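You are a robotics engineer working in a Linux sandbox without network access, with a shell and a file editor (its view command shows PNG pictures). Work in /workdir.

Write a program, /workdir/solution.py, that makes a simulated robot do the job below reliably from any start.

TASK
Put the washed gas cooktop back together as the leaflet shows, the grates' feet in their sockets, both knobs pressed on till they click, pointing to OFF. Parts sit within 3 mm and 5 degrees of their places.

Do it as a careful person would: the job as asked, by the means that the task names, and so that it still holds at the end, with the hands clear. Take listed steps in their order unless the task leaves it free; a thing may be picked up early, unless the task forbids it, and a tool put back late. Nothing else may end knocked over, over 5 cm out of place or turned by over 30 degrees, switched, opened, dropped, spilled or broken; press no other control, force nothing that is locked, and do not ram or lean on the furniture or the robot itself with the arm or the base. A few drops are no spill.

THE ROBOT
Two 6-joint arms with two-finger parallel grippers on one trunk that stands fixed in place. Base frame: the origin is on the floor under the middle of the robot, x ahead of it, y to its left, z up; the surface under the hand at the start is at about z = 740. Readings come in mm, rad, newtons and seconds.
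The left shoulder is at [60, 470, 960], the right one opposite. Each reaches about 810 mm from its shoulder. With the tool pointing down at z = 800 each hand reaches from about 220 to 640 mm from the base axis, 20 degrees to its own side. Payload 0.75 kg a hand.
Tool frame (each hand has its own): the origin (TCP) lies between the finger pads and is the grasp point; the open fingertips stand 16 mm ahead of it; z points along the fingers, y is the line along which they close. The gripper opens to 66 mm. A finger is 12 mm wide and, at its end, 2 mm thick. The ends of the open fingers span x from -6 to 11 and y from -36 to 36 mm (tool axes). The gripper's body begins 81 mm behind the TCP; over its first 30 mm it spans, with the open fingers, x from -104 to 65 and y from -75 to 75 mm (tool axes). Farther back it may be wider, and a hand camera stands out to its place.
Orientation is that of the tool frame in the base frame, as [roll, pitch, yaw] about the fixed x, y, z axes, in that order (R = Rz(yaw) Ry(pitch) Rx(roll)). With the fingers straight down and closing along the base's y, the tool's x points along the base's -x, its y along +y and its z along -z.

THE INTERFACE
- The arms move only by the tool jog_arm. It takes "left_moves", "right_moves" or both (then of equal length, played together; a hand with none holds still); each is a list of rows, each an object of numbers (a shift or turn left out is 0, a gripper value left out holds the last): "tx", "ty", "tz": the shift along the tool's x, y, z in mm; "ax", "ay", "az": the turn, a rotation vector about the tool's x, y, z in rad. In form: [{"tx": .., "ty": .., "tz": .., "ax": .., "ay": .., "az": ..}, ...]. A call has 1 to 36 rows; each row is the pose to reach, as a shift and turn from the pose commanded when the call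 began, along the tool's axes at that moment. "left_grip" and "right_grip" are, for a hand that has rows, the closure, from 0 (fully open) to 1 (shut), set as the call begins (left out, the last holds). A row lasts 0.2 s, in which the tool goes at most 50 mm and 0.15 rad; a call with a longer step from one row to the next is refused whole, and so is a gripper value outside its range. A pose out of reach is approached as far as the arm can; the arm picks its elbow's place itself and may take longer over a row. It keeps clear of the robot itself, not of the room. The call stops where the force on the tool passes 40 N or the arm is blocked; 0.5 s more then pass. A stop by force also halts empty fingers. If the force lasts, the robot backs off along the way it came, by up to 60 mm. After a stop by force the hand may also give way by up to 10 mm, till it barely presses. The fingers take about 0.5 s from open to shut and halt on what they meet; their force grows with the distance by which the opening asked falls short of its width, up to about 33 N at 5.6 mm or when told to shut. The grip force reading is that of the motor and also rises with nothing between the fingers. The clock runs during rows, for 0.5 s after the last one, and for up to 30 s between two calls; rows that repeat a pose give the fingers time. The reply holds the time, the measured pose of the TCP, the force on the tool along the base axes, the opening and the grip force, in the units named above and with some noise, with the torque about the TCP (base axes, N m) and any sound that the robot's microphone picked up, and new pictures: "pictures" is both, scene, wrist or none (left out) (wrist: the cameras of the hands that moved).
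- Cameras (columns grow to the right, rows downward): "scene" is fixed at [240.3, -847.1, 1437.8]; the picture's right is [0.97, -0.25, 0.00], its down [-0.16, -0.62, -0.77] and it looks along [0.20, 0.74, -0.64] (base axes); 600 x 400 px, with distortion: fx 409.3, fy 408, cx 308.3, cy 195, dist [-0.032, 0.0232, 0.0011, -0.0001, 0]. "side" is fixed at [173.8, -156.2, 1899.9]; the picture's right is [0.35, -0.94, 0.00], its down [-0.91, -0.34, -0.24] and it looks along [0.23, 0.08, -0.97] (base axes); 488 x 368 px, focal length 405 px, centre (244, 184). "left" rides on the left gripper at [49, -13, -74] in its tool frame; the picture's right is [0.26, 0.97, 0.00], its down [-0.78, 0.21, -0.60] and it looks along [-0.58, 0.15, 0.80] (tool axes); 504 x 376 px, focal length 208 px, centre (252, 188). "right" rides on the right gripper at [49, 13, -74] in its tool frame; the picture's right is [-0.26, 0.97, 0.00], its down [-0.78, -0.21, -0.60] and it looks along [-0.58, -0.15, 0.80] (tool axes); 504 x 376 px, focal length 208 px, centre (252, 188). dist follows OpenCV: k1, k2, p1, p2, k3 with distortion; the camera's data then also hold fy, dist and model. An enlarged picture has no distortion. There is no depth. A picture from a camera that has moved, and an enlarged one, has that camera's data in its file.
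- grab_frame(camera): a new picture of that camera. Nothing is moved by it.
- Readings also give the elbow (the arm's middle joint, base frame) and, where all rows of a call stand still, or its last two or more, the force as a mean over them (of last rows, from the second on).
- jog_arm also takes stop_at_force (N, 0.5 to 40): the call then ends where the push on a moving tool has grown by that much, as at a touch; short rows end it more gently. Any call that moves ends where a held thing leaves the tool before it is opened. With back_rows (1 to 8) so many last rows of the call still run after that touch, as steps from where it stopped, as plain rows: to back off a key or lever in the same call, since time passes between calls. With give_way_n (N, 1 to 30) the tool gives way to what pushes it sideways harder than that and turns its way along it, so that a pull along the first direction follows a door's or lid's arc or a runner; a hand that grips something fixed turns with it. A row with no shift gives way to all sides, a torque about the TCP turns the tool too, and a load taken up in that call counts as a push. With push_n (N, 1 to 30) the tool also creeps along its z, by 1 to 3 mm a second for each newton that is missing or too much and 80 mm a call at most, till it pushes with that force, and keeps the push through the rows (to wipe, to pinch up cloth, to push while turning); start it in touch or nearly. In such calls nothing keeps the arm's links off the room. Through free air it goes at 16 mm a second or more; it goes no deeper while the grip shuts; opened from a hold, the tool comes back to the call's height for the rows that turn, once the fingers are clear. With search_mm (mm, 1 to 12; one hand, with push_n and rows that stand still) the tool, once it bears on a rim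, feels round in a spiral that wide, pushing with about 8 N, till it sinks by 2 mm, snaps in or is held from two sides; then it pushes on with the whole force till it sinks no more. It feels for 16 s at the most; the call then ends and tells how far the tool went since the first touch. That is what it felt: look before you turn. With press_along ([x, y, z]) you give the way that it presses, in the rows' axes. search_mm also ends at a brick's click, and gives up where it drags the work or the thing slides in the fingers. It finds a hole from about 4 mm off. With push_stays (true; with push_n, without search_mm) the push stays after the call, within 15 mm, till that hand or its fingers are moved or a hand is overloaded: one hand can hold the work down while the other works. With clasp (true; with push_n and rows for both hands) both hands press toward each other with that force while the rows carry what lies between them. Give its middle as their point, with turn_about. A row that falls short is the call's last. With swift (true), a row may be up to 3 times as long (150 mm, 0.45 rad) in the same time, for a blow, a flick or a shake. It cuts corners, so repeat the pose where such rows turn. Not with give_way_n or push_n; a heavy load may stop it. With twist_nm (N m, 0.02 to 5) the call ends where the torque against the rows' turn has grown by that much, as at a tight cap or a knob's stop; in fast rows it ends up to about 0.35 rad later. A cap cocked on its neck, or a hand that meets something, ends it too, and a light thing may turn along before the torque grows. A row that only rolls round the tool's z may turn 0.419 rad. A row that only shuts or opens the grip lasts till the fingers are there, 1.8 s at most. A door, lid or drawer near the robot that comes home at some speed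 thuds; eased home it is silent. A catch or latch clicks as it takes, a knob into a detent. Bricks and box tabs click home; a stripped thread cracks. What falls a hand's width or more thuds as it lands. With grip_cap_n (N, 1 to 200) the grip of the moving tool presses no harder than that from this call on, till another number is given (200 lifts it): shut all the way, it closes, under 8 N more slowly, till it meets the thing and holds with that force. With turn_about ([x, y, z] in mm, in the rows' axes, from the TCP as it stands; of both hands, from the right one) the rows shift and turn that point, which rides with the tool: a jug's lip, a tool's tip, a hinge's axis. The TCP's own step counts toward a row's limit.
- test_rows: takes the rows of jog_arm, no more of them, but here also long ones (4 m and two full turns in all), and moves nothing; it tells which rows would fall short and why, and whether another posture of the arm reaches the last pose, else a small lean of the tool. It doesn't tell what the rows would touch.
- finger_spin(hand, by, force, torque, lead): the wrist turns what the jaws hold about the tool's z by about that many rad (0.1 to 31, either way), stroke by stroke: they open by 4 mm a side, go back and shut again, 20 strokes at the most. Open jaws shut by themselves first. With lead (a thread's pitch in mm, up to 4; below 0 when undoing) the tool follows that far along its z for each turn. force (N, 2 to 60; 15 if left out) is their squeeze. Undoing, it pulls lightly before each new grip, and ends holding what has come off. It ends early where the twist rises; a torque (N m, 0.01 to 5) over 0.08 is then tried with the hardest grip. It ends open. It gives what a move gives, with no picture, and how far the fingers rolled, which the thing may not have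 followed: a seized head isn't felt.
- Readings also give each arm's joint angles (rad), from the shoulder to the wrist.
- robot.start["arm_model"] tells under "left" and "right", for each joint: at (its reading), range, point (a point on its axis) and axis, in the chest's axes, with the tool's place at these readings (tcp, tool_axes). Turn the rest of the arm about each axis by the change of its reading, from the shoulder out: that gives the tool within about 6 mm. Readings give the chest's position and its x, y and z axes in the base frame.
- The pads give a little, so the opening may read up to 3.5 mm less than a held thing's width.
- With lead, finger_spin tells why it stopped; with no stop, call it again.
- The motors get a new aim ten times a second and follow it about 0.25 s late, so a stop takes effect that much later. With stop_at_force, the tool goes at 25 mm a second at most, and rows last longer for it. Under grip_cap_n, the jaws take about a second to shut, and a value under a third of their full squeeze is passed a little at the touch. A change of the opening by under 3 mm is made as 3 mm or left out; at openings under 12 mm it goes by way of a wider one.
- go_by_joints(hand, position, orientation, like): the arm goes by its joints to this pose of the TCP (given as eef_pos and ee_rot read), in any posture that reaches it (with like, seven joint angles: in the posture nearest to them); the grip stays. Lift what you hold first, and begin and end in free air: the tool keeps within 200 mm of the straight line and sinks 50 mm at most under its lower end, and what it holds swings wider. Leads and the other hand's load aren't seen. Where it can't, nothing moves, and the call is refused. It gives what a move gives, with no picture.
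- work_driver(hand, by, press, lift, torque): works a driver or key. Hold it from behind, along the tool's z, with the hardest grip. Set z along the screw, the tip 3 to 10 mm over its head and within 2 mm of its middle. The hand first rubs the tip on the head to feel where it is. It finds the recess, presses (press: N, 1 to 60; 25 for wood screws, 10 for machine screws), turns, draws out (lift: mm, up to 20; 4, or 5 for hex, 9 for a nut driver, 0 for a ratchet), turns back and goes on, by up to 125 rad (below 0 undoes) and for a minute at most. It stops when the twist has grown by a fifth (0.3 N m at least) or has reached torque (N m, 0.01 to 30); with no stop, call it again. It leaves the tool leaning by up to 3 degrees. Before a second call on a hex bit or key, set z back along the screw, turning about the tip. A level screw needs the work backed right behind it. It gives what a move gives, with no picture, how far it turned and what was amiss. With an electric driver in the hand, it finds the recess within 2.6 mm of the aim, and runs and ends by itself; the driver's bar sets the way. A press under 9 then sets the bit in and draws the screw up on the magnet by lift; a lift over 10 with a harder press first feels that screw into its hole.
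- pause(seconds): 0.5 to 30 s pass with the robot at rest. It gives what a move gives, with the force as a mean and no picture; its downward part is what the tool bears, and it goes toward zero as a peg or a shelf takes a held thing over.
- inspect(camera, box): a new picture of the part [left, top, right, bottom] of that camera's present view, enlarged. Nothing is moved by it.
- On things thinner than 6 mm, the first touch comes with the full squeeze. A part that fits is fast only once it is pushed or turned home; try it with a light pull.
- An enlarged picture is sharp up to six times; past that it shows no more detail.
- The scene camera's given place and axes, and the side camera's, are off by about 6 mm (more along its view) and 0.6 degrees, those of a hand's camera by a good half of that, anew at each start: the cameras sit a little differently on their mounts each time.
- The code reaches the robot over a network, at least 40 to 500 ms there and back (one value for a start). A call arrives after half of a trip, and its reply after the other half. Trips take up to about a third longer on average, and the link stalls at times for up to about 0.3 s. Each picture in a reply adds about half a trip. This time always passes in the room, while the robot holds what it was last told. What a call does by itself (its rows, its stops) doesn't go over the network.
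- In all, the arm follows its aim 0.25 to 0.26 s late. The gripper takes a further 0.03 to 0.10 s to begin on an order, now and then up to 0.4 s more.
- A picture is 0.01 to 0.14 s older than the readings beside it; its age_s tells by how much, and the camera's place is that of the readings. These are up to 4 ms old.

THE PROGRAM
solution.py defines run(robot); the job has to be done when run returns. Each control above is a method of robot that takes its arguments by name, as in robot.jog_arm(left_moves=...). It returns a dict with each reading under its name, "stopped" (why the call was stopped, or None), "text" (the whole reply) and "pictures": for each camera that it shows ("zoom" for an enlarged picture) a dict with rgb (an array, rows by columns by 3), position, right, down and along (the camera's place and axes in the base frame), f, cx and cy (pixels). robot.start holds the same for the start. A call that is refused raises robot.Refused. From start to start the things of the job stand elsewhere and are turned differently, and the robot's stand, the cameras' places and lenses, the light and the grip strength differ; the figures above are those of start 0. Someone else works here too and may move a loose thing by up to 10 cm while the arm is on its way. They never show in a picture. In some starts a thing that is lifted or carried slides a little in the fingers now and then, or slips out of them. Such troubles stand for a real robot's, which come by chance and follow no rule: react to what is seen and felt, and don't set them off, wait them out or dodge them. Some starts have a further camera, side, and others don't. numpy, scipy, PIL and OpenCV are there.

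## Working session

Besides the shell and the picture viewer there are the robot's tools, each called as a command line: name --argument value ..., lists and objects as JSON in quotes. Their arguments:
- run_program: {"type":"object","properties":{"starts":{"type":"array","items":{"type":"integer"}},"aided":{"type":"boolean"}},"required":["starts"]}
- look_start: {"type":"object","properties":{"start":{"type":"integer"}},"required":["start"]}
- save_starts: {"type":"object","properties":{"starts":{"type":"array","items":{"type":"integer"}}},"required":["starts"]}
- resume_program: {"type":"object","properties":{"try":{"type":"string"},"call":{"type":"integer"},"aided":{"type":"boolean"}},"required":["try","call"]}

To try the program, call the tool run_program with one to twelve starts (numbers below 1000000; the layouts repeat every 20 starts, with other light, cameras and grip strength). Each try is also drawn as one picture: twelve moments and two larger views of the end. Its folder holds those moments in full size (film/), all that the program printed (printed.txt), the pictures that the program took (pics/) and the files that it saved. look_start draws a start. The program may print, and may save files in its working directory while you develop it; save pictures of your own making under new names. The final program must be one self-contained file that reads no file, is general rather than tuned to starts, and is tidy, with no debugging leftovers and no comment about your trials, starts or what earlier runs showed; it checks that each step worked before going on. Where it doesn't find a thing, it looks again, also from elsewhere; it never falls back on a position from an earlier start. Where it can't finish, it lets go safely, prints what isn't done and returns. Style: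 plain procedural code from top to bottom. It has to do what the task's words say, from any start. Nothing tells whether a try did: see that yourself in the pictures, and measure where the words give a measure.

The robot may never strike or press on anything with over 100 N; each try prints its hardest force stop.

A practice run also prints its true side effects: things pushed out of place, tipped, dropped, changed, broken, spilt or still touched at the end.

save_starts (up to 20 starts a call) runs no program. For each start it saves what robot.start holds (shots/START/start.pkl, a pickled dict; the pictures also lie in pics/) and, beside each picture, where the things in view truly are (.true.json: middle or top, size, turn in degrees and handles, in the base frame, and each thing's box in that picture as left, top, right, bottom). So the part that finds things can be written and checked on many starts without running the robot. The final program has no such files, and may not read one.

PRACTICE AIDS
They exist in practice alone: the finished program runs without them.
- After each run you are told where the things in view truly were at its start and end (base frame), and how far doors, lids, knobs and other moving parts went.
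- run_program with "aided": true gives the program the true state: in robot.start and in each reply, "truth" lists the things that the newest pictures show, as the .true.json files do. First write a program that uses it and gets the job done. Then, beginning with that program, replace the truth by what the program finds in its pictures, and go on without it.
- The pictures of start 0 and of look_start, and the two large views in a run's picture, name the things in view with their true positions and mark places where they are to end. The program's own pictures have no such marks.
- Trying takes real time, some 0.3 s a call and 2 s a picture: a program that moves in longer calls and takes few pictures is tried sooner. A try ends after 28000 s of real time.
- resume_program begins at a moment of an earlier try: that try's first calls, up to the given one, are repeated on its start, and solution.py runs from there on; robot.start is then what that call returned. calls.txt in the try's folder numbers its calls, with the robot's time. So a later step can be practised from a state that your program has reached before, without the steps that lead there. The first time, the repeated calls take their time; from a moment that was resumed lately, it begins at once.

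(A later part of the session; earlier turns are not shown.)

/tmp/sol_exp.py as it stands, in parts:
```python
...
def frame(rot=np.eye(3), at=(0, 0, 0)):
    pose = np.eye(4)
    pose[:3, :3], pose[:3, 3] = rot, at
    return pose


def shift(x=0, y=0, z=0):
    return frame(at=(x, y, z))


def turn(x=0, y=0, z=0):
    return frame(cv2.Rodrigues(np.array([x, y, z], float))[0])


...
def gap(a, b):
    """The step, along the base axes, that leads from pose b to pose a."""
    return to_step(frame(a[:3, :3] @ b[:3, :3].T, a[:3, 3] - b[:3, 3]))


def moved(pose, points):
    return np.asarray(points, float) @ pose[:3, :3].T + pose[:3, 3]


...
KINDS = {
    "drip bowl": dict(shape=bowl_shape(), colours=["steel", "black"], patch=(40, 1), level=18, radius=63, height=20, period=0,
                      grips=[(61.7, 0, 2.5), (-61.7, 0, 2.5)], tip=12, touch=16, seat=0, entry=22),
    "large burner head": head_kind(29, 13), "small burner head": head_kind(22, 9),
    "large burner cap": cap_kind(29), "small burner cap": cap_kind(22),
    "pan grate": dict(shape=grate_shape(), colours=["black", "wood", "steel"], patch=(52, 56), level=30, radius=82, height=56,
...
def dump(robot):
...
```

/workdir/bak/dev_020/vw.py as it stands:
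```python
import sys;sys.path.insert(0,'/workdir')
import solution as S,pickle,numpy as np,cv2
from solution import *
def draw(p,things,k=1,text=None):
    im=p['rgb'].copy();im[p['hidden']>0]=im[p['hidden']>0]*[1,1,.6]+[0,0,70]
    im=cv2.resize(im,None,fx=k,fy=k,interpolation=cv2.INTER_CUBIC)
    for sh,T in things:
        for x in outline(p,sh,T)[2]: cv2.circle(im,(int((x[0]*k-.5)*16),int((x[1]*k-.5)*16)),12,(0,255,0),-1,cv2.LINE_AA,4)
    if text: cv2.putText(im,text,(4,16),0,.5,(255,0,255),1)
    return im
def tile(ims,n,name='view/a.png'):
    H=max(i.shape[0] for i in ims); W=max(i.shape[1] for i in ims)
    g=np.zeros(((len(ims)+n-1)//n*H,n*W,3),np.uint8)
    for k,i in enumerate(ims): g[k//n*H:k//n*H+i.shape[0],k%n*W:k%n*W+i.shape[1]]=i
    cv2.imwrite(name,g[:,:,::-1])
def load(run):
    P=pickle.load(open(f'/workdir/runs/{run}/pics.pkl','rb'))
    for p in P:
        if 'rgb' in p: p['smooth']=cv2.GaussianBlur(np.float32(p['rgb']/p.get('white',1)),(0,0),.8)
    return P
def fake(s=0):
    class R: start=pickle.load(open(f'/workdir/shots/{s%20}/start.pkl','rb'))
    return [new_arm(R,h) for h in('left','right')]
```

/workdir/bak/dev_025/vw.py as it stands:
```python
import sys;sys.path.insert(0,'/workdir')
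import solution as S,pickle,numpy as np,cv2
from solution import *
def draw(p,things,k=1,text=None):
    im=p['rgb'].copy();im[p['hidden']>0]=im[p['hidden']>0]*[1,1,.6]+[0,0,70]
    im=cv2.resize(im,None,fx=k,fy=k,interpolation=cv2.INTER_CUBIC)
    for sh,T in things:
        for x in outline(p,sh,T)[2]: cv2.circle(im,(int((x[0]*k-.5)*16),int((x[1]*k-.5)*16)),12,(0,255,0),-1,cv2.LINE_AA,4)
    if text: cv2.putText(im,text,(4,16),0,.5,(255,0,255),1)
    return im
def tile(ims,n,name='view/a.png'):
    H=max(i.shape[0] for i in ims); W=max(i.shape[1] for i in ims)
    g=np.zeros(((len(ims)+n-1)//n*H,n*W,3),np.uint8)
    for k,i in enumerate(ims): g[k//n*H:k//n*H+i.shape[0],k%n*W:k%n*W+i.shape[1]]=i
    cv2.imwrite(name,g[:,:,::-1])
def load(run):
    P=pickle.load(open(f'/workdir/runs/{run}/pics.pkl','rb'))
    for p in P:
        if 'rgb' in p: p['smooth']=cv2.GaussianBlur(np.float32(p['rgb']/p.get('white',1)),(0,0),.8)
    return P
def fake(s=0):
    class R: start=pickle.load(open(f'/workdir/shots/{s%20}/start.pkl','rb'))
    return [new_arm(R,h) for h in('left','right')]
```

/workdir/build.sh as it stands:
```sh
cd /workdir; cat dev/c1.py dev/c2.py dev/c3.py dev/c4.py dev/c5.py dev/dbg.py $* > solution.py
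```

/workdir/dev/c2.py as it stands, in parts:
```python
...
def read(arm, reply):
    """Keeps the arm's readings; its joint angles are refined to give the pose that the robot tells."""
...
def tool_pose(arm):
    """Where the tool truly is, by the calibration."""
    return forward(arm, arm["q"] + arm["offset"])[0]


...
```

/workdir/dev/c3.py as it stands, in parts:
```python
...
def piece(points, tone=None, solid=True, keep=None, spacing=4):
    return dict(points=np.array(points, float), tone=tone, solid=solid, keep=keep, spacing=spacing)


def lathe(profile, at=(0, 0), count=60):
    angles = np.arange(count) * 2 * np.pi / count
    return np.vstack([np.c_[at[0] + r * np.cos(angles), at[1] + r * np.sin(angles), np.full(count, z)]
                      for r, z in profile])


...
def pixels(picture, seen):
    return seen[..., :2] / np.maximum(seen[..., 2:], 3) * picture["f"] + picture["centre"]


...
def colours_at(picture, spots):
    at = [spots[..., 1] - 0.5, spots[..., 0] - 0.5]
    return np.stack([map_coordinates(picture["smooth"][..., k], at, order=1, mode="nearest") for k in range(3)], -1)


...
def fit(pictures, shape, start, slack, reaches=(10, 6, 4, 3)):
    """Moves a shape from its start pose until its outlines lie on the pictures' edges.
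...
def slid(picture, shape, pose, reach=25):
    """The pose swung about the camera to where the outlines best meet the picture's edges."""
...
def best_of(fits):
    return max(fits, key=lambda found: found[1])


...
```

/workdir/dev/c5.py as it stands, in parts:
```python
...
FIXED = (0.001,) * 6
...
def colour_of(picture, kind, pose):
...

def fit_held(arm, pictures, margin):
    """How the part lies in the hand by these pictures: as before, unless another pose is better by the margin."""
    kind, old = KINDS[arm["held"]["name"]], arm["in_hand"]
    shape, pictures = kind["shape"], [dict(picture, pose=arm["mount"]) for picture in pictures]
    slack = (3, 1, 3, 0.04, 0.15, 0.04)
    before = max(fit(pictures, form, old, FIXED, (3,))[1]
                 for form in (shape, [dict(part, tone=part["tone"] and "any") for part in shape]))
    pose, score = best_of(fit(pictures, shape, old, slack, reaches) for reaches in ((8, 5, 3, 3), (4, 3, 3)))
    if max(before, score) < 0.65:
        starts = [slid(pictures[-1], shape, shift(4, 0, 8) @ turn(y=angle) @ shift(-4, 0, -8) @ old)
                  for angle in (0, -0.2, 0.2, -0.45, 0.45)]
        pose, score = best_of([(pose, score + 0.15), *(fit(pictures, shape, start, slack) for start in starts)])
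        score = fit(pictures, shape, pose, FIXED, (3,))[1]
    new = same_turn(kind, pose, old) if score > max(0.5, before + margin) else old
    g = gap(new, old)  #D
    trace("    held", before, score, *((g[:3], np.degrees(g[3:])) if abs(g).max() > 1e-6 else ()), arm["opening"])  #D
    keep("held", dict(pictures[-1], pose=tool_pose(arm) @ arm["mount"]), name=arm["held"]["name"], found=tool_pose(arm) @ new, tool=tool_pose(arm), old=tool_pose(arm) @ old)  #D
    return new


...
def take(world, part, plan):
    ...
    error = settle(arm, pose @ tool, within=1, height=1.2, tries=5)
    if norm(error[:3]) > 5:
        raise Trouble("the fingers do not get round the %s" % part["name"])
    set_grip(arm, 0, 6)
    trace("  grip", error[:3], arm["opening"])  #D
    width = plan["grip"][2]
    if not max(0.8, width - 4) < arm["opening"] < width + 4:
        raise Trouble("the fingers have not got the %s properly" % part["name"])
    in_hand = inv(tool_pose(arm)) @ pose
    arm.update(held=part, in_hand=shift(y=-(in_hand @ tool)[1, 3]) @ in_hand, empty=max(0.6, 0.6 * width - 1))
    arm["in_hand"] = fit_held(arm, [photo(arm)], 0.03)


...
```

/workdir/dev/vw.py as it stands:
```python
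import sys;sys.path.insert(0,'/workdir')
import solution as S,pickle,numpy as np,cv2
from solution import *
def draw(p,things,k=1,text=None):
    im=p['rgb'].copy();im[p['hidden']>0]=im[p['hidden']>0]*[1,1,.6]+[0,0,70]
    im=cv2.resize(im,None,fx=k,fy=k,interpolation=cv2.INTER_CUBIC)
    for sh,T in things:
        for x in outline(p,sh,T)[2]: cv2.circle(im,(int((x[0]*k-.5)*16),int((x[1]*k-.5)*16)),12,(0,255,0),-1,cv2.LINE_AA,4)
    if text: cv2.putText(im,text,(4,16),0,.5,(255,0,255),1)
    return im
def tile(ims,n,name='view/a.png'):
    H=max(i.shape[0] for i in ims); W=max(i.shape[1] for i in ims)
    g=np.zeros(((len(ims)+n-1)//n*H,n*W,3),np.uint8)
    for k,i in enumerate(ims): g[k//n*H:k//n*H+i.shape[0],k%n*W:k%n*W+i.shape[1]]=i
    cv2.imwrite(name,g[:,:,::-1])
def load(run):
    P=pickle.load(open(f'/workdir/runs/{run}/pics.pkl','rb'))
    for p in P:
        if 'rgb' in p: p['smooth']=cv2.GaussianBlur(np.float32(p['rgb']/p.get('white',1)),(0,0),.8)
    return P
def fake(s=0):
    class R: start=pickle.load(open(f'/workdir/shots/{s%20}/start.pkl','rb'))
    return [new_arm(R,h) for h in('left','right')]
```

```bash
cd /workdir && cat > dev/a34.py <<'EOF'
from vw import *
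import sys,glob,time
from multiprocessing import Pool
PADS=shift(4,0,8)
def new_fit(kind,pictures,old,margin):
    shape=[dict(part,points=moved(inv(PADS)@old,part['points'])) for part in kind['shape']]
    slack=(2,0.4,3,0.04,0.12,0.03)
    before=max(fit(pictures,form,PADS,FIXED,(3,))[1] for form in (shape,[dict(part,tone=part['tone'] and 'any') for part in shape]))
    pose,score=best_of(fit(pictures,shape,PADS,slack,reaches) for reaches in ((8,5,3,3),(4,3,3)))
    if max(before,score)<0.7:
        side=np.sign(old[1,3])
        starts=[PADS@shift(0.2*z,0,z)@turn(droop*side,swing) for z,droop,swing in product((3,7),(0,0.08),(0,-0.1,0.1,-0.3,0.3))]
        pose,score=best_of([(pose,score+0.1),*(fit(pictures,shape,s,slack) for s in starts)])
        score=fit(pictures,shape,pose,FIXED,(3,))[1]
    return (pose if score>max(0.5,before+margin) else PADS)@inv(PADS)@old,before,score
def job(r):
    out=[];seq=None
    for p in load(r):
        if p['tag']=='look' : seq=None
        if p['tag']=='held':
            T=p['tool']; q=dict(p,pose=inv(T)@p['pose']); kind=KINDS[p['name']]
            if seq is None: seq=dict(r=r[-2:],name=p['name'],t=p['t'],rows=[]); cur=first=inv(T)@p['old']; out.append(seq)
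            cur,b,s=new_fit(kind,[q],cur,0.03 if len(seq['rows'])<2 else 0.2)
            f=inv(T)@p['found']; c=inv(first)@[4,0,8,1]
            seq['rows'].append((p['t'],fit([q],kind['shape'],f,FIXED,(3,))[1],fit([q],kind['shape'],cur,FIXED,(3,))[1],b,(cur@c)[:3]-[4,0,8],gap(cur,first)[3:],norm(gap(cur,f)[:3])))
    return out
if __name__=='__main__':
    R=[r[5:] for a in sys.argv[1:] for r in sorted(glob.glob('runs/%s*'%a))]
    O=sum(Pool(2).map(job,R),[]); pickle.dump(O,open('dev/held.pkl','wb'))
    for n in KINDS:
        X=np.array([x[1:3] for s in O if s['name']==n for x in s['rows']]); print(n,len(X),(X.mean(0)*100),(X<.5).sum(0))
    for s in O:
        if max(x[6] for x in s['rows'])>2.5:
            print(s['r'],s['name'],round(s['t']),' '.join('%d/%d%s'%(100*x[1],100*x[2],'*%.0f'%x[6] if x[6]>2.5 else '') for x in s['rows']),s['rows'][-1][4],np.degrees(s['rows'][-1][5]))
EOF
time python3 dev/a34.py 027 032
```

```text
drip bowl 318 [81.1 76.6] [19 27]
large burner head 180 [92. 92.] [0 0]
small burner head 214 [92.9 93.3] [2 1]
large burner cap 150 [76.5 76.8] [8 7]
small burner cap 156 [78.6 78.8] [18 18]
pan grate 325 [93.5 93.9] [2 0]
burner knob 315 [94.7 94.7] [0 0]
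40 small burner cap 634 51/28*3 68/67 92/87 80/81 46/42 24/80 80/82 44/46 22/18 76/80 42/42 88/88 [0.3 0.5 1. ] [ 0.9 -0.3 -0.5]
40 pan grate 808 98/98 99/99 95/95 26/89*8 95/95 95/95 93/94 91/92 [ 1.4 -0.3  5.6] [ 2.2 -0.4 -0.6]
42 drip bowl 270 96/56*3 86/57*5 85/54*5 86/56*5 95/56*5 67/37*5 [ 0.5 -0.2  7.7] [3.3 2.1 0. ]
50 drip bowl 161 91/61*6 96/68*5 69/74 79/70 85/81 47/60 [ 1.5  1.1 -1.7] [-2.9 -1.5  2.1]
50 drip bowl 252 86/65*4 91/79 74/90 76/97 77/95 67/57 [ 2.3 -0.  -1.2] [ 1.2 -1.5 -2. ]
52 drip bowl 274 63/20*4 87/55*4 83/48*4 76/52*4 83/45*4 69/44*4 [1.9 0.3 7.7] [3.2 2.3 0.8]
55 drip bowl 164 97/19*5 84/16*5 88/17*5 81/17*5 89/20*5 73/17*5 [ 0. -0. -0.] [0. 0. 0.]
56 drip bowl 168 82/74*4 92/93 92/92 83/81 90/89 79/80 [-2.2 -0.9  0.8] [ 0.6 -0.2  3.1]
56 drip bowl 270 98/50*3 97/92 94/93 78/79 89/91 50/50 [-1.5 -1.1  1.2] [0.4 0.  3.9]
57 drip bowl 174 97/73*6 95/64*3 89/87 83/82 97/97 60/59 [ 1.9  0.9 -0.6] [-0.8  0.   1.9]
59 drip bowl 161 94/63*3 95/95 86/86 80/81 91/90 72/72 [-0.8 -0.5  1.3] [-0.9 -0.1  2.3]
65 drip bowl 279 58/11*7 98/11*7 90/11*7 86/11*7 91/11*7 61/8*5 83/9*6 81/10*6 92/14*6 41/6*6 [0. 0. 0.] [0. 0. 0.]
65 drip bowl 448 90/55*4 83/82 72/71 76/71 73/68 72/49 [ 1.6 -1.2  3.2] [ 1.   0.1 -1.3]
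66 drip bowl 158 90/69*6 91/62*4 97/80 86/67 89/88 65/65 [ 1.8  1.3 -1.3] [-1.   0.5  0.9]
43 drip bowl 169 94/68*4 87/79 53/85*12 14/83*12 14/86*12 53/64*14 13/88*12 60/15*7 22/86*12 25/54*12 24/63*12 65/56*8 20/68*12 20/82*12 51/73*13 11/76*12 [ 3.4 -1.   6. ] [ 4.9 -1.1 -1.9]
44 drip bowl 201 97/57*8 86/61*4 91/90 89/90 95/95 81/80 [ 3.4 -1.1  0.6] [-0.   0.1 -1.8]
45 pan grate 742 91/91 92/92 58/99*3 9/99*11 83/95 [3.9 0.2 4.9] [-3.5 -1.3  2.8]
47 drip bowl 281 69/92 82/82 87/88 24/75*8 66/65 26/86*9 68/87*3 41/65*3 7/8*3 [0.3 1.6 5.7] [-5.1  0.8 -1.2]
48 drip bowl 361 97/63*4 97/97 91/91 88/87 94/94 69/67 [2.1 1.  0.2] [ 0.2 -0.2  1.6]
53 small burner head 595 76/76 100/100 82/77 68/66*4 63/68*4 63/90*4 49/82*4 [ 4.2 -0.1  1.2] [ 1.7 -6.3 -0.1]
54 drip bowl 192 95/70*5 97/70*4 89/68*4 90/73*4 100/100 71/70 [ 2.1  0.9 -0.8] [-0.8 -0.2  1.9]
54 drip bowl 363 95/55*3 81/75*3 10/80*14 88/87 5/81*14 59/63 69/76 71/72 [1.3 1.  7.9] [-4.5  1.4 -1.8]
58 drip bowl 171 99/99 88/89 84/82 84/84 90/89 67/64*7 [-1.5 -0.5  3.3] [3.8 3.6 1.3]
60 drip bowl 292 96/25*5 98/98 90/91 83/83 97/97 70/70 [-2.1 -0.9  0.4] [1.1 0.  3. ]
62 drip bowl 315 94/24*6 89/51*3 86/77 77/68 89/82 62/59 [-2.2 -0.6  0.9] [ 0.6 -0.8  3.4]
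63 drip bowl 168 50/98*3 79/96 68/85 72/85 81/90 75/73 [ 1.5 -1.  -0.4] [ 0.3 -0.  -1.8]
real	1m5.464s
user	1m56.365s
sys	0m6.067s
```

```bash
cd /workdir && python3 - <<'EOF'
s=open('dev/a34.py').read()
a=s.index('def new_fit'); b=s.index('def job')
s=s[:a]+'''def new_fit(kind,pictures,old,margin):
    shape=kind['shape']
    slack=(3,1,3,0.04,0.15,0.04)
    before=max(fit(pictures,form,old,FIXED,(3,))[1] for form in (shape,[dict(part,tone=part['tone'] and 'any') for part in shape]))
    pose,score=best_of(fit(pictures,shape,old,slack,reaches) for reaches in ((8,5,3,3),(4,3,3)))
    if max(before,score)<0.7:
        side=np.sign(old[1,3])
        starts=[PADS@shift(0.2*z,0,z)@turn(droop*side,swing)@inv(PADS)@old for z,droop,swing in product((3,7),(0,0.08),(0,-0.1,0.1,-0.25,0.25,-0.45,0.45))]
        pose,score=best_of([(pose,score+0.1),*(fit(pictures,shape,s,slack,(6,4,3,3)) for s in starts)])
        score=fit(pictures,shape,pose,FIXED,(3,))[1]
    return (pose if score>max(0.5,before+margin) else old),before,score
'''+s[b:]
open('dev/a34.py','w').write(s)
EOF
time python3 dev/a34.py 027 032
```

```text
drip bowl 318 [81.1 72.7] [19 46]
large burner head 180 [92. 92.] [0 0]
small burner head 214 [92.9 93.3] [2 1]
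large burner cap 150 [76.5 76.9] [8 7]
small burner cap 156 [78.6 78.3] [18 19]
pan grate 325 [93.5 94.1] [2 0]
burner knob 315 [94.7 94.7] [0 0]
40 pan grate 808 98/98 99/99 95/95 26/89*8 95/95 95/95 93/94 91/92 [ 1.4 -0.3  5.6] [ 2.2 -0.4 -0.6]
42 drip bowl 270 96/58*4 86/57*5 85/56*5 86/56*5 95/54*5 67/37*5 [ 1.1 -0.3  8. ] [ 3.4  2.3 -0.5]
49 drip bowl 221 65/77*3 97/73*3 87/68*3 93/71*3 100/100 56/59 [ 4.9  0.7 -1.2] [-1.   0.  -1.1]
50 drip bowl 161 91/55*3 96/57*4 69/75 79/71 85/81 47/59 [ 2.7  1.2 -1.7] [-3.  -1.4  0.9]
50 drip bowl 252 86/64*5 91/83 74/90 76/97 77/96 67/59 [ 4.8 -0.  -1.4] [ 1.5 -1.5  0.3]
52 drip bowl 274 63/20*4 87/12*5 83/16*5 76/15*5 83/16*5 69/20*5 [ 0. -0.  0.] [0. 0. 0.]
55 drip bowl 164 97/19*5 84/16*5 88/17*5 81/17*5 89/20*5 73/17*5 [ 0. -0. -0.] [0. 0. 0.]
56 drip bowl 168 82/18*7 92/10*6 92/16*6 83/52*5 90/89 79/72 [-4.7 -0.9  1.1] [ 0.5 -0.3  0.8]
56 drip bowl 270 98/21*6 97/56 94/46 78/42 89/37 50/47 [-3.8 -1.2  3.8] [-1.1 -4.3  0. ]
57 drip bowl 174 97/74*5 95/63*3 89/89 83/78 97/97 60/61 [ 3.8  0.9 -0.5] [-0.8  0.1  0.2]
59 drip bowl 161 94/63*5 95/52*5 86/45*5 80/45*5 91/46*5 72/49*5 [-2.3 -0.5  3.5] [1.2 1.9 0.1]
61 drip bowl 178 96/66*5 91/78 83/70 76/64 86/74 71/62 [ 2.5 -0.6 -0.6] [ 0.3 -0.5  0.3]
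65 drip bowl 206 100/14*6 [ 0. -0.  0.] [0. 0. 0.]
65 drip bowl 279 58/11*7 98/50 90/50 86/68*4 91/64*4 61/57*4 83/83 81/81 92/94 41/37 [-2.7  1.3  2.3] [-2.1  1.7 -2.1]
65 drip bowl 448 90/66*3 83/81 72/72 76/69 73/73 72/71 [ 5.  -1.  -0.2] [ 2.8 -1.6  1.7]
66 drip bowl 158 90/67*7 91/63*4 97/52*4 86/59*4 89/57*4 65/39*4 [ 1.8 -0.8  1.8] [-2.2  0.2  0.1]
43 drip bowl 169 94/63*5 87/76 53/85*12 14/83*12 14/85*12 53/86*13 13/89*12 60/51*9 22/66*13 25/82*11 24/84*11 65/62*7 20/85*11 20/82*11 51/90*12 11/77*11 [ 5.  -1.2  5.3] [ 4.6 -1.2 -0.2]
44 drip bowl 201 97/21*5 86/17*6 91/52*8 89/47*8 95/47*8 81/42*8 [2.5 1.3 1.7] [ 5.4 -2.1 -0.3]
45 drip bowl 175 95/95 93/92 54/68*3 93/95 82/87 84/85 82/81 [ 4.3 -1.1  1.8] [ 3.8 -0.5  0.2]
45 pan grate 742 91/91 92/92 58/59*5 9/99*11 83/96 [3.9 0.2 4.8] [-3.5 -1.3  2.8]
47 drip bowl 281 69/32*5 82/81 87/86 24/74*8 66/66 26/86*9 68/87*3 41/87*4 7/8*4 [-1.1  1.7  5.8] [-5.6  0.7  0.2]
48 drip bowl 361 97/64*5 97/59*6 91/54*6 88/86 94/94 69/65 [3.  0.7 0.9] [ 0.3 -0.7  0.6]
53 small burner head 595 76/76 100/100 82/82 68/78*5 63/70*5 63/88*4 49/82*4 [ 4.3 -0.1  0.9] [ 0.8 -5.5  0. ]
54 drip bowl 192 95/72*5 97/70*4 89/67*4 90/73*4 100/64*4 71/47*4 [ 2.2 -0.9  0.4] [-3.   1.2  1. ]
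54 drip bowl 363 95/23*5 81/17*5 10/54*13 88/87 5/80*14 59/65 69/75 71/72 [-0.3  1.3  8.4] [-3.9  1.4 -0.3]
60 drip bowl 292 96/25*5 98/12*6 90/50*4 83/43*4 97/40*4 70/59*3 [-4.2 -1.1  5.1] [ -2.  -10.8   0.1]
real	1m14.744s
user	2m18.971s
sys	0m4.679s
```

```bash
cd /workdir && python3 - <<'EOF'
s=open('dev/a34.py').read()
a=s.index("        side=np.sign"); b=s.index("        score=fit(pictures,shape,pose,FIXED")
s=s[:a]+'''        side=np.sign(old[1,3])
        starts=[slid(pictures[-1],shape,PADS@turn(y=swing)@inv(PADS)@old) for swing in (0,-.2,.2,-.45,.45)]
        starts+=[PADS@shift(x,0,z)@turn(droop*side,swing)@inv(PADS)@old for x,z,droop,swing in product((-3,3),(3,7),(0,0.08),(0,-0.1,0.1))]
        pose,score=best_of([(pose,score+0.1),*(fit(pictures,shape,s,slack,(8,5,3,3)) for s in starts)])
'''+s[b:]
open('dev/a34.py','w').write(s)
EOF
time python3 dev/a34.py 027 032
```

```text
drip bowl 318 [81.1 84.8] [19  8]
large burner head 180 [92. 92.] [0 0]
small burner head 214 [92.9 93.3] [2 1]
large burner cap 150 [76.5 77. ] [8 7]
small burner cap 156 [78.6 78.3] [18 19]
pan grate 325 [93.5 94.2] [2 0]
burner knob 315 [94.7 94.7] [0 0]
40 pan grate 808 98/98 99/99 95/95 26/89*8 95/95 95/95 93/94 91/91 [ 1.4 -0.3  5.6] [ 2.2 -0.4 -0.6]
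65 drip bowl 279 58/99 98/98 90/87 86/86 91/91 61/62 83/83 81/81 92/93 41/62*3 [-3.   1.1  3.6] [-0.5  4.3 -0.2]
43 drip bowl 169 94/84 87/87 53/85*12 14/83*12 14/84*12 53/87*13 13/89*12 60/14*7 22/84*12 25/82*11 24/83*11 65/63*7 20/84*11 20/82*11 51/90*12 11/78*11 [ 4.4 -1.2  5.4] [ 4.5 -1.2 -0.8]
44 drip bowl 201 97/64*6 86/51*6 91/48*6 89/55*6 95/42*6 81/48*6 [3.7 0.2 8.2] [-2.5  0.3 -0.1]
45 pan grate 742 91/91 92/92 58/99*3 9/99*11 83/96 [3.9 0.2 4.9] [-3.5 -1.3  2.8]
47 drip bowl 281 69/93 82/82 87/87 24/74*8 66/86 26/86*9 68/88*3 41/87*4 7/7*4 [-1.   1.8  5.7] [-5.6  0.7  0.1]
53 small burner head 595 76/76 100/100 82/82 68/78*5 63/70*5 63/88*4 49/82*4 [ 4.4 -0.1  0.8] [ 0.8 -4.7  0. ]
54 drip bowl 363 95/95 81/86 10/79*14 88/86 5/78*14 59/64 69/74 71/73 [-0.8  1.3  8.6] [-3.7  1.4  0.2]
60 large burner cap 654 68/79*4 100/100 93/93 75/73 71/71 54/54 [-3.1 -0.2  3.4] [-0.5 -0.7  0. ]
63 drip bowl 168 50/98*4 79/96 68/84 72/86 81/91 75/73 [ 2.8 -1.1 -0.8] [ 0.5 -0.  -0.6]
real	1m2.360s
user	1m51.974s
sys	0m5.829s
```

```bash
cd /workdir && python3 - <<'EOF'
s=open('dev/a34.py').read()
s=s.replace("def new_fit(kind,pictures,old,margin):","def new_fit(kind,pictures,old,margin,first):").replace("else 0.2)","else 0.2,first)")
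a=s.index("        starts+="); b=s.index("        score=fit(pictures,shape,pose,FIXED")
s=s[:a]+'''        starts+=[PADS@shift(x,0,z)@turn(droop*side,swing)@inv(PADS)@first for x,(z,droop),swing in product((-5,0,5),((0,0),(4,0.04),(7,0.08)),(0,-0.1,0.1))]
        pose,score=best_of([(pose,score+0.1),*(fit(pictures,shape,s,slack) for s in starts)])
'''+s[b:]
open('dev/a34.py','w').write(s)
EOF
time python3 dev/a34.py 027 032 021 020
```

```text
drip bowl 549 [82.1 85.6] [23  4]
large burner head 331 [92.1 92.2] [1 1]
small burner head 373 [92.2 92.4] [2 1]
large burner cap 264 [77.  76.9] [20 21]
small burner cap 264 [80.  79.8] [26 27]
pan grate 601 [92.4 92.9] [3 0]
burner knob 535 [94.4 94.4] [0 0]
40 pan grate 808 98/98 99/99 95/95 26/89*8 95/95 95/95 93/93 91/91 [ 1.4 -0.3  5.6] [ 2.2 -0.4 -0.6]
52 drip bowl 274 63/94*3 87/86 83/83 76/78 83/83 69/69 [5.6 1.2 0.3] [ 0.   0.1 -0.8]
65 drip bowl 279 58/99 98/98 90/90 86/86 91/90 61/59 83/83 81/82 92/93 41/62*3 [-2.2  0.9  3.3] [-1.   4.3 -0.9]
43 drip bowl 169 94/95 87/87 53/86*12 14/84*12 14/85*12 53/86*13 13/89*12 60/77*5 22/86*12 25/82*11 24/82*11 65/77 20/84*12 20/82*12 51/91*12 11/76*11 [ 4.1 -1.2  5.4] [ 4.5 -1.2 -1. ]
45 pan grate 742 91/91 92/92 58/99*3 9/99*11 83/96 [3.9 0.2 4.9] [-3.5 -1.3  2.8]
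47 drip bowl 281 69/93 82/81 87/87 24/74*8 66/86 26/87*9 68/88*3 41/87*4 7/7*4 [-0.7  1.7  5.6] [-5.7  0.7 -0.2]
53 small burner head 595 76/76 100/100 82/82 68/78*5 63/70*5 63/90*4 49/85*4 [ 4.2 -0.2  1.1] [ 1.8 -5.9  0.1]
54 drip bowl 363 95/96 81/85 10/80*14 88/86 5/79*14 59/64 69/74 71/72 [-0.1  1.2  8.4] [-4.   1.4 -0.5]
60 large burner cap 654 68/79*4 100/100 93/94 75/75 71/71 54/54 [-3.1 -0.1  3.3] [-0.2 -0.6  0.5]
63 drip bowl 168 50/98*4 79/96 68/84 72/85 81/90 75/72 [ 3.3 -1.1 -0.9] [ 0.6 -0.  -0.2]
25 drip bowl 181 94/94 91/91 84/84 79/80 83/83 58/64*14 36/71*4 63/76 84/81 58/58 37/68 57/74 70/62 5/56*12 [-2.2 -0.6  4.9] [3.9 8.7 0.4]
25 pan grate 1295 87/87 86/86 86/86 82/87*3 7/79*6 81/80 92/76 [-0.5  1.  -0.9] [ 1.  -6.3  0.8]
27 drip bowl 263 92/92 81/82 55/83*5 17/82*9 76/71 78/69 93/92 62/61 [0.  1.4 6.7] [-4.1  0.4 -0.1]
real	2m7.278s
user	3m35.979s
sys	0m9.036s
```

```bash
cd /workdir && python3 - <<'EOF'
def sub(f,a,b):
    s=open(f).read(); assert s.count(a)==1,(f,a,s.count(a)); open(f,'w').write(s.replace(a,b))
sub('dev/c5.py','''    if max(before, score) < 0.65:
        starts = [slid(pictures[-1], shape, shift(4, 0, 8) @ turn(y=angle) @ shift(-4, 0, -8) @ old)
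                  for angle in (0, -0.2, 0.2, -0.45, 0.45)]
        pose, score = best_of([(pose, score + 0.15), *(fit(pictures, shape, start, slack) for start in starts)])
''','''    if max(before, score) < 0.7:
        starts = [slid(pictures[-1], shape, in_pads(turn(y=swing)) @ old) for swing in (0, -0.2, 0.2, -0.45, 0.45)]
        starts += [in_pads(shift(x, 0, z) @ turn(0.011 * z * np.sign(old[1, 3]), swing)) @ arm["gripped"]
                   for x, z, swing in product((-5, 0, 5), (0, 4, 7), (-0.1, 0, 0.1))]
        pose, score = best_of([(pose, score + 0.1), *(fit(pictures, shape, start, slack) for start in starts)])
''')
sub('dev/c5.py','''def fit_held(arm, pictures, margin):
''','''def in_pads(move):
    """A move about the spot where the pads touch, as a move in the tool's frame."""
    return shift(4, 0, 8) @ move @ shift(-4, 0, -8)


def fit_held(arm, pictures, margin):
''')
sub('dev/c5.py','''    in_hand = inv(tool_pose(arm)) @ pose
    arm.update(held=part, in_hand=shift(y=-(in_hand @ tool)[1, 3]) @ in_hand, empty=max(0.6, 0.6 * width - 1))
''','''    gripped = inv(tool_pose(arm)) @ pose
    gripped[1, 3] -= (gripped @ tool)[1, 3]
    arm.update(held=part, gripped=gripped, in_hand=gripped, empty=max(0.6, 0.6 * width - 1))
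''')
EOF
sh build.sh; python3 - <<'EOF'
import sys; sys.path.insert(0,'/workdir/dev')
from vw import *
P=load('027_start66'); ims=[]
for p in P:
    if p['tag'] in('look',) and p['name']=='small burner cap' and (p['t']<660 or 722<p['t']):
        u,v=pixels(p,moved(inv(p['pose']),moved(p['found'],(0,0,8)))); s=130
        u=int(np.clip(u-s/2,0,504-s)); v=int(np.clip(v-s/2,0,376-s))
        im=np.uint8(255*(p['rgb'][v:v+s,u:u+s]/255.)**.5); ims.append(cv2.resize(im,None,fx=2.5,fy=2.5,interpolation=cv2.INTER_CUBIC))
tile(ims,4)
EOF
```

```text
(no output)
```

View /workdir/view/a.png

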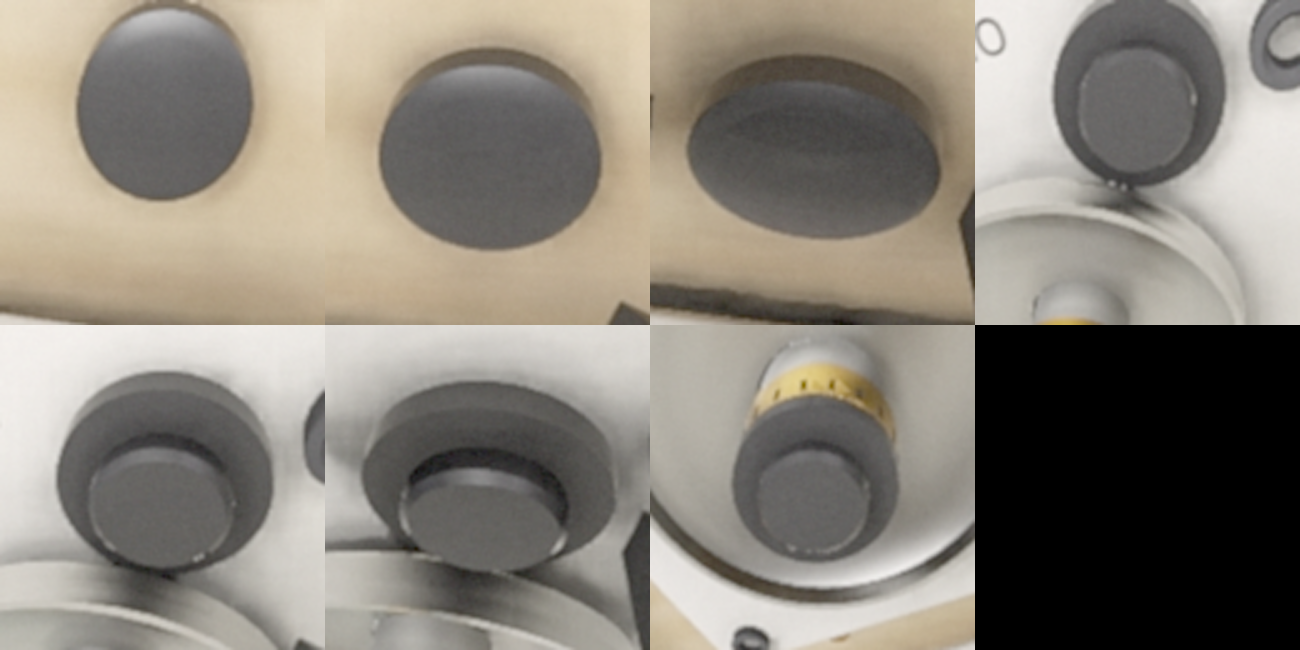

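```bash
cd /workdir && cat > dev/a35.py <<'EOF'
from vw import *
import sys,glob
def ring(p,pose,R):
    out=[]
    for r,z in ((R-12,16.5),(R-4.5,11)):
        out.append(colours_at(p,pixels(p,moved(inv(p['pose'])@pose,lathe([(r,z)],count=24)))).mean(1))
    return np.median(out[0]/out[1])
def edge(p,pose,R):
    sh=[piece(lathe([(R-8.2,16)]),'any',False,spacing=2)]
    q=dict(p,smooth=40*np.log(p['smooth']+5)*2)
    return fit([q],sh,pose,(1,1,1.5,.01,.01,.01),(4,3,3))[1]
X=[]
for r in sorted(sum([glob.glob('runs/%s*'%a) for a in sys.argv[1:]],[])):
    for p in load(r[5:]):
        if p['tag'] in('look','lying') and 'cap' in p['name']:
            R=KINDS[p['name']]['radius']; up='027_start66' in r and p['t']>715 and R==22
            if colour_of(p,KINDS[p['name']],p['found'])!='black': continue
            x=(ring(p,p['found'],R),edge(p,p['found'],R))
            if up: print('UP',p['t'],np.round(x,2)*100)
            else: X.append(x)
X=np.array(X); print(len(X),np.percentile(X*100,[0,1,10,50,90,99,100],axis=0).T)
EOF
python3 dev/a35.py 027 032
```

```text
UP 721.5 [128.  62.]
UP 730.1 [131.  79.]
UP 732.5 [126.  88.]
UP 742.7 [145.  90.]
UP 823.7 [129.  67.]
195 [[ 88.2  90.1  92.9  96.9 113.8 131.8 200.9]
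 [  0.    0.    0.   20.   31.   47.2  54.6]]
```

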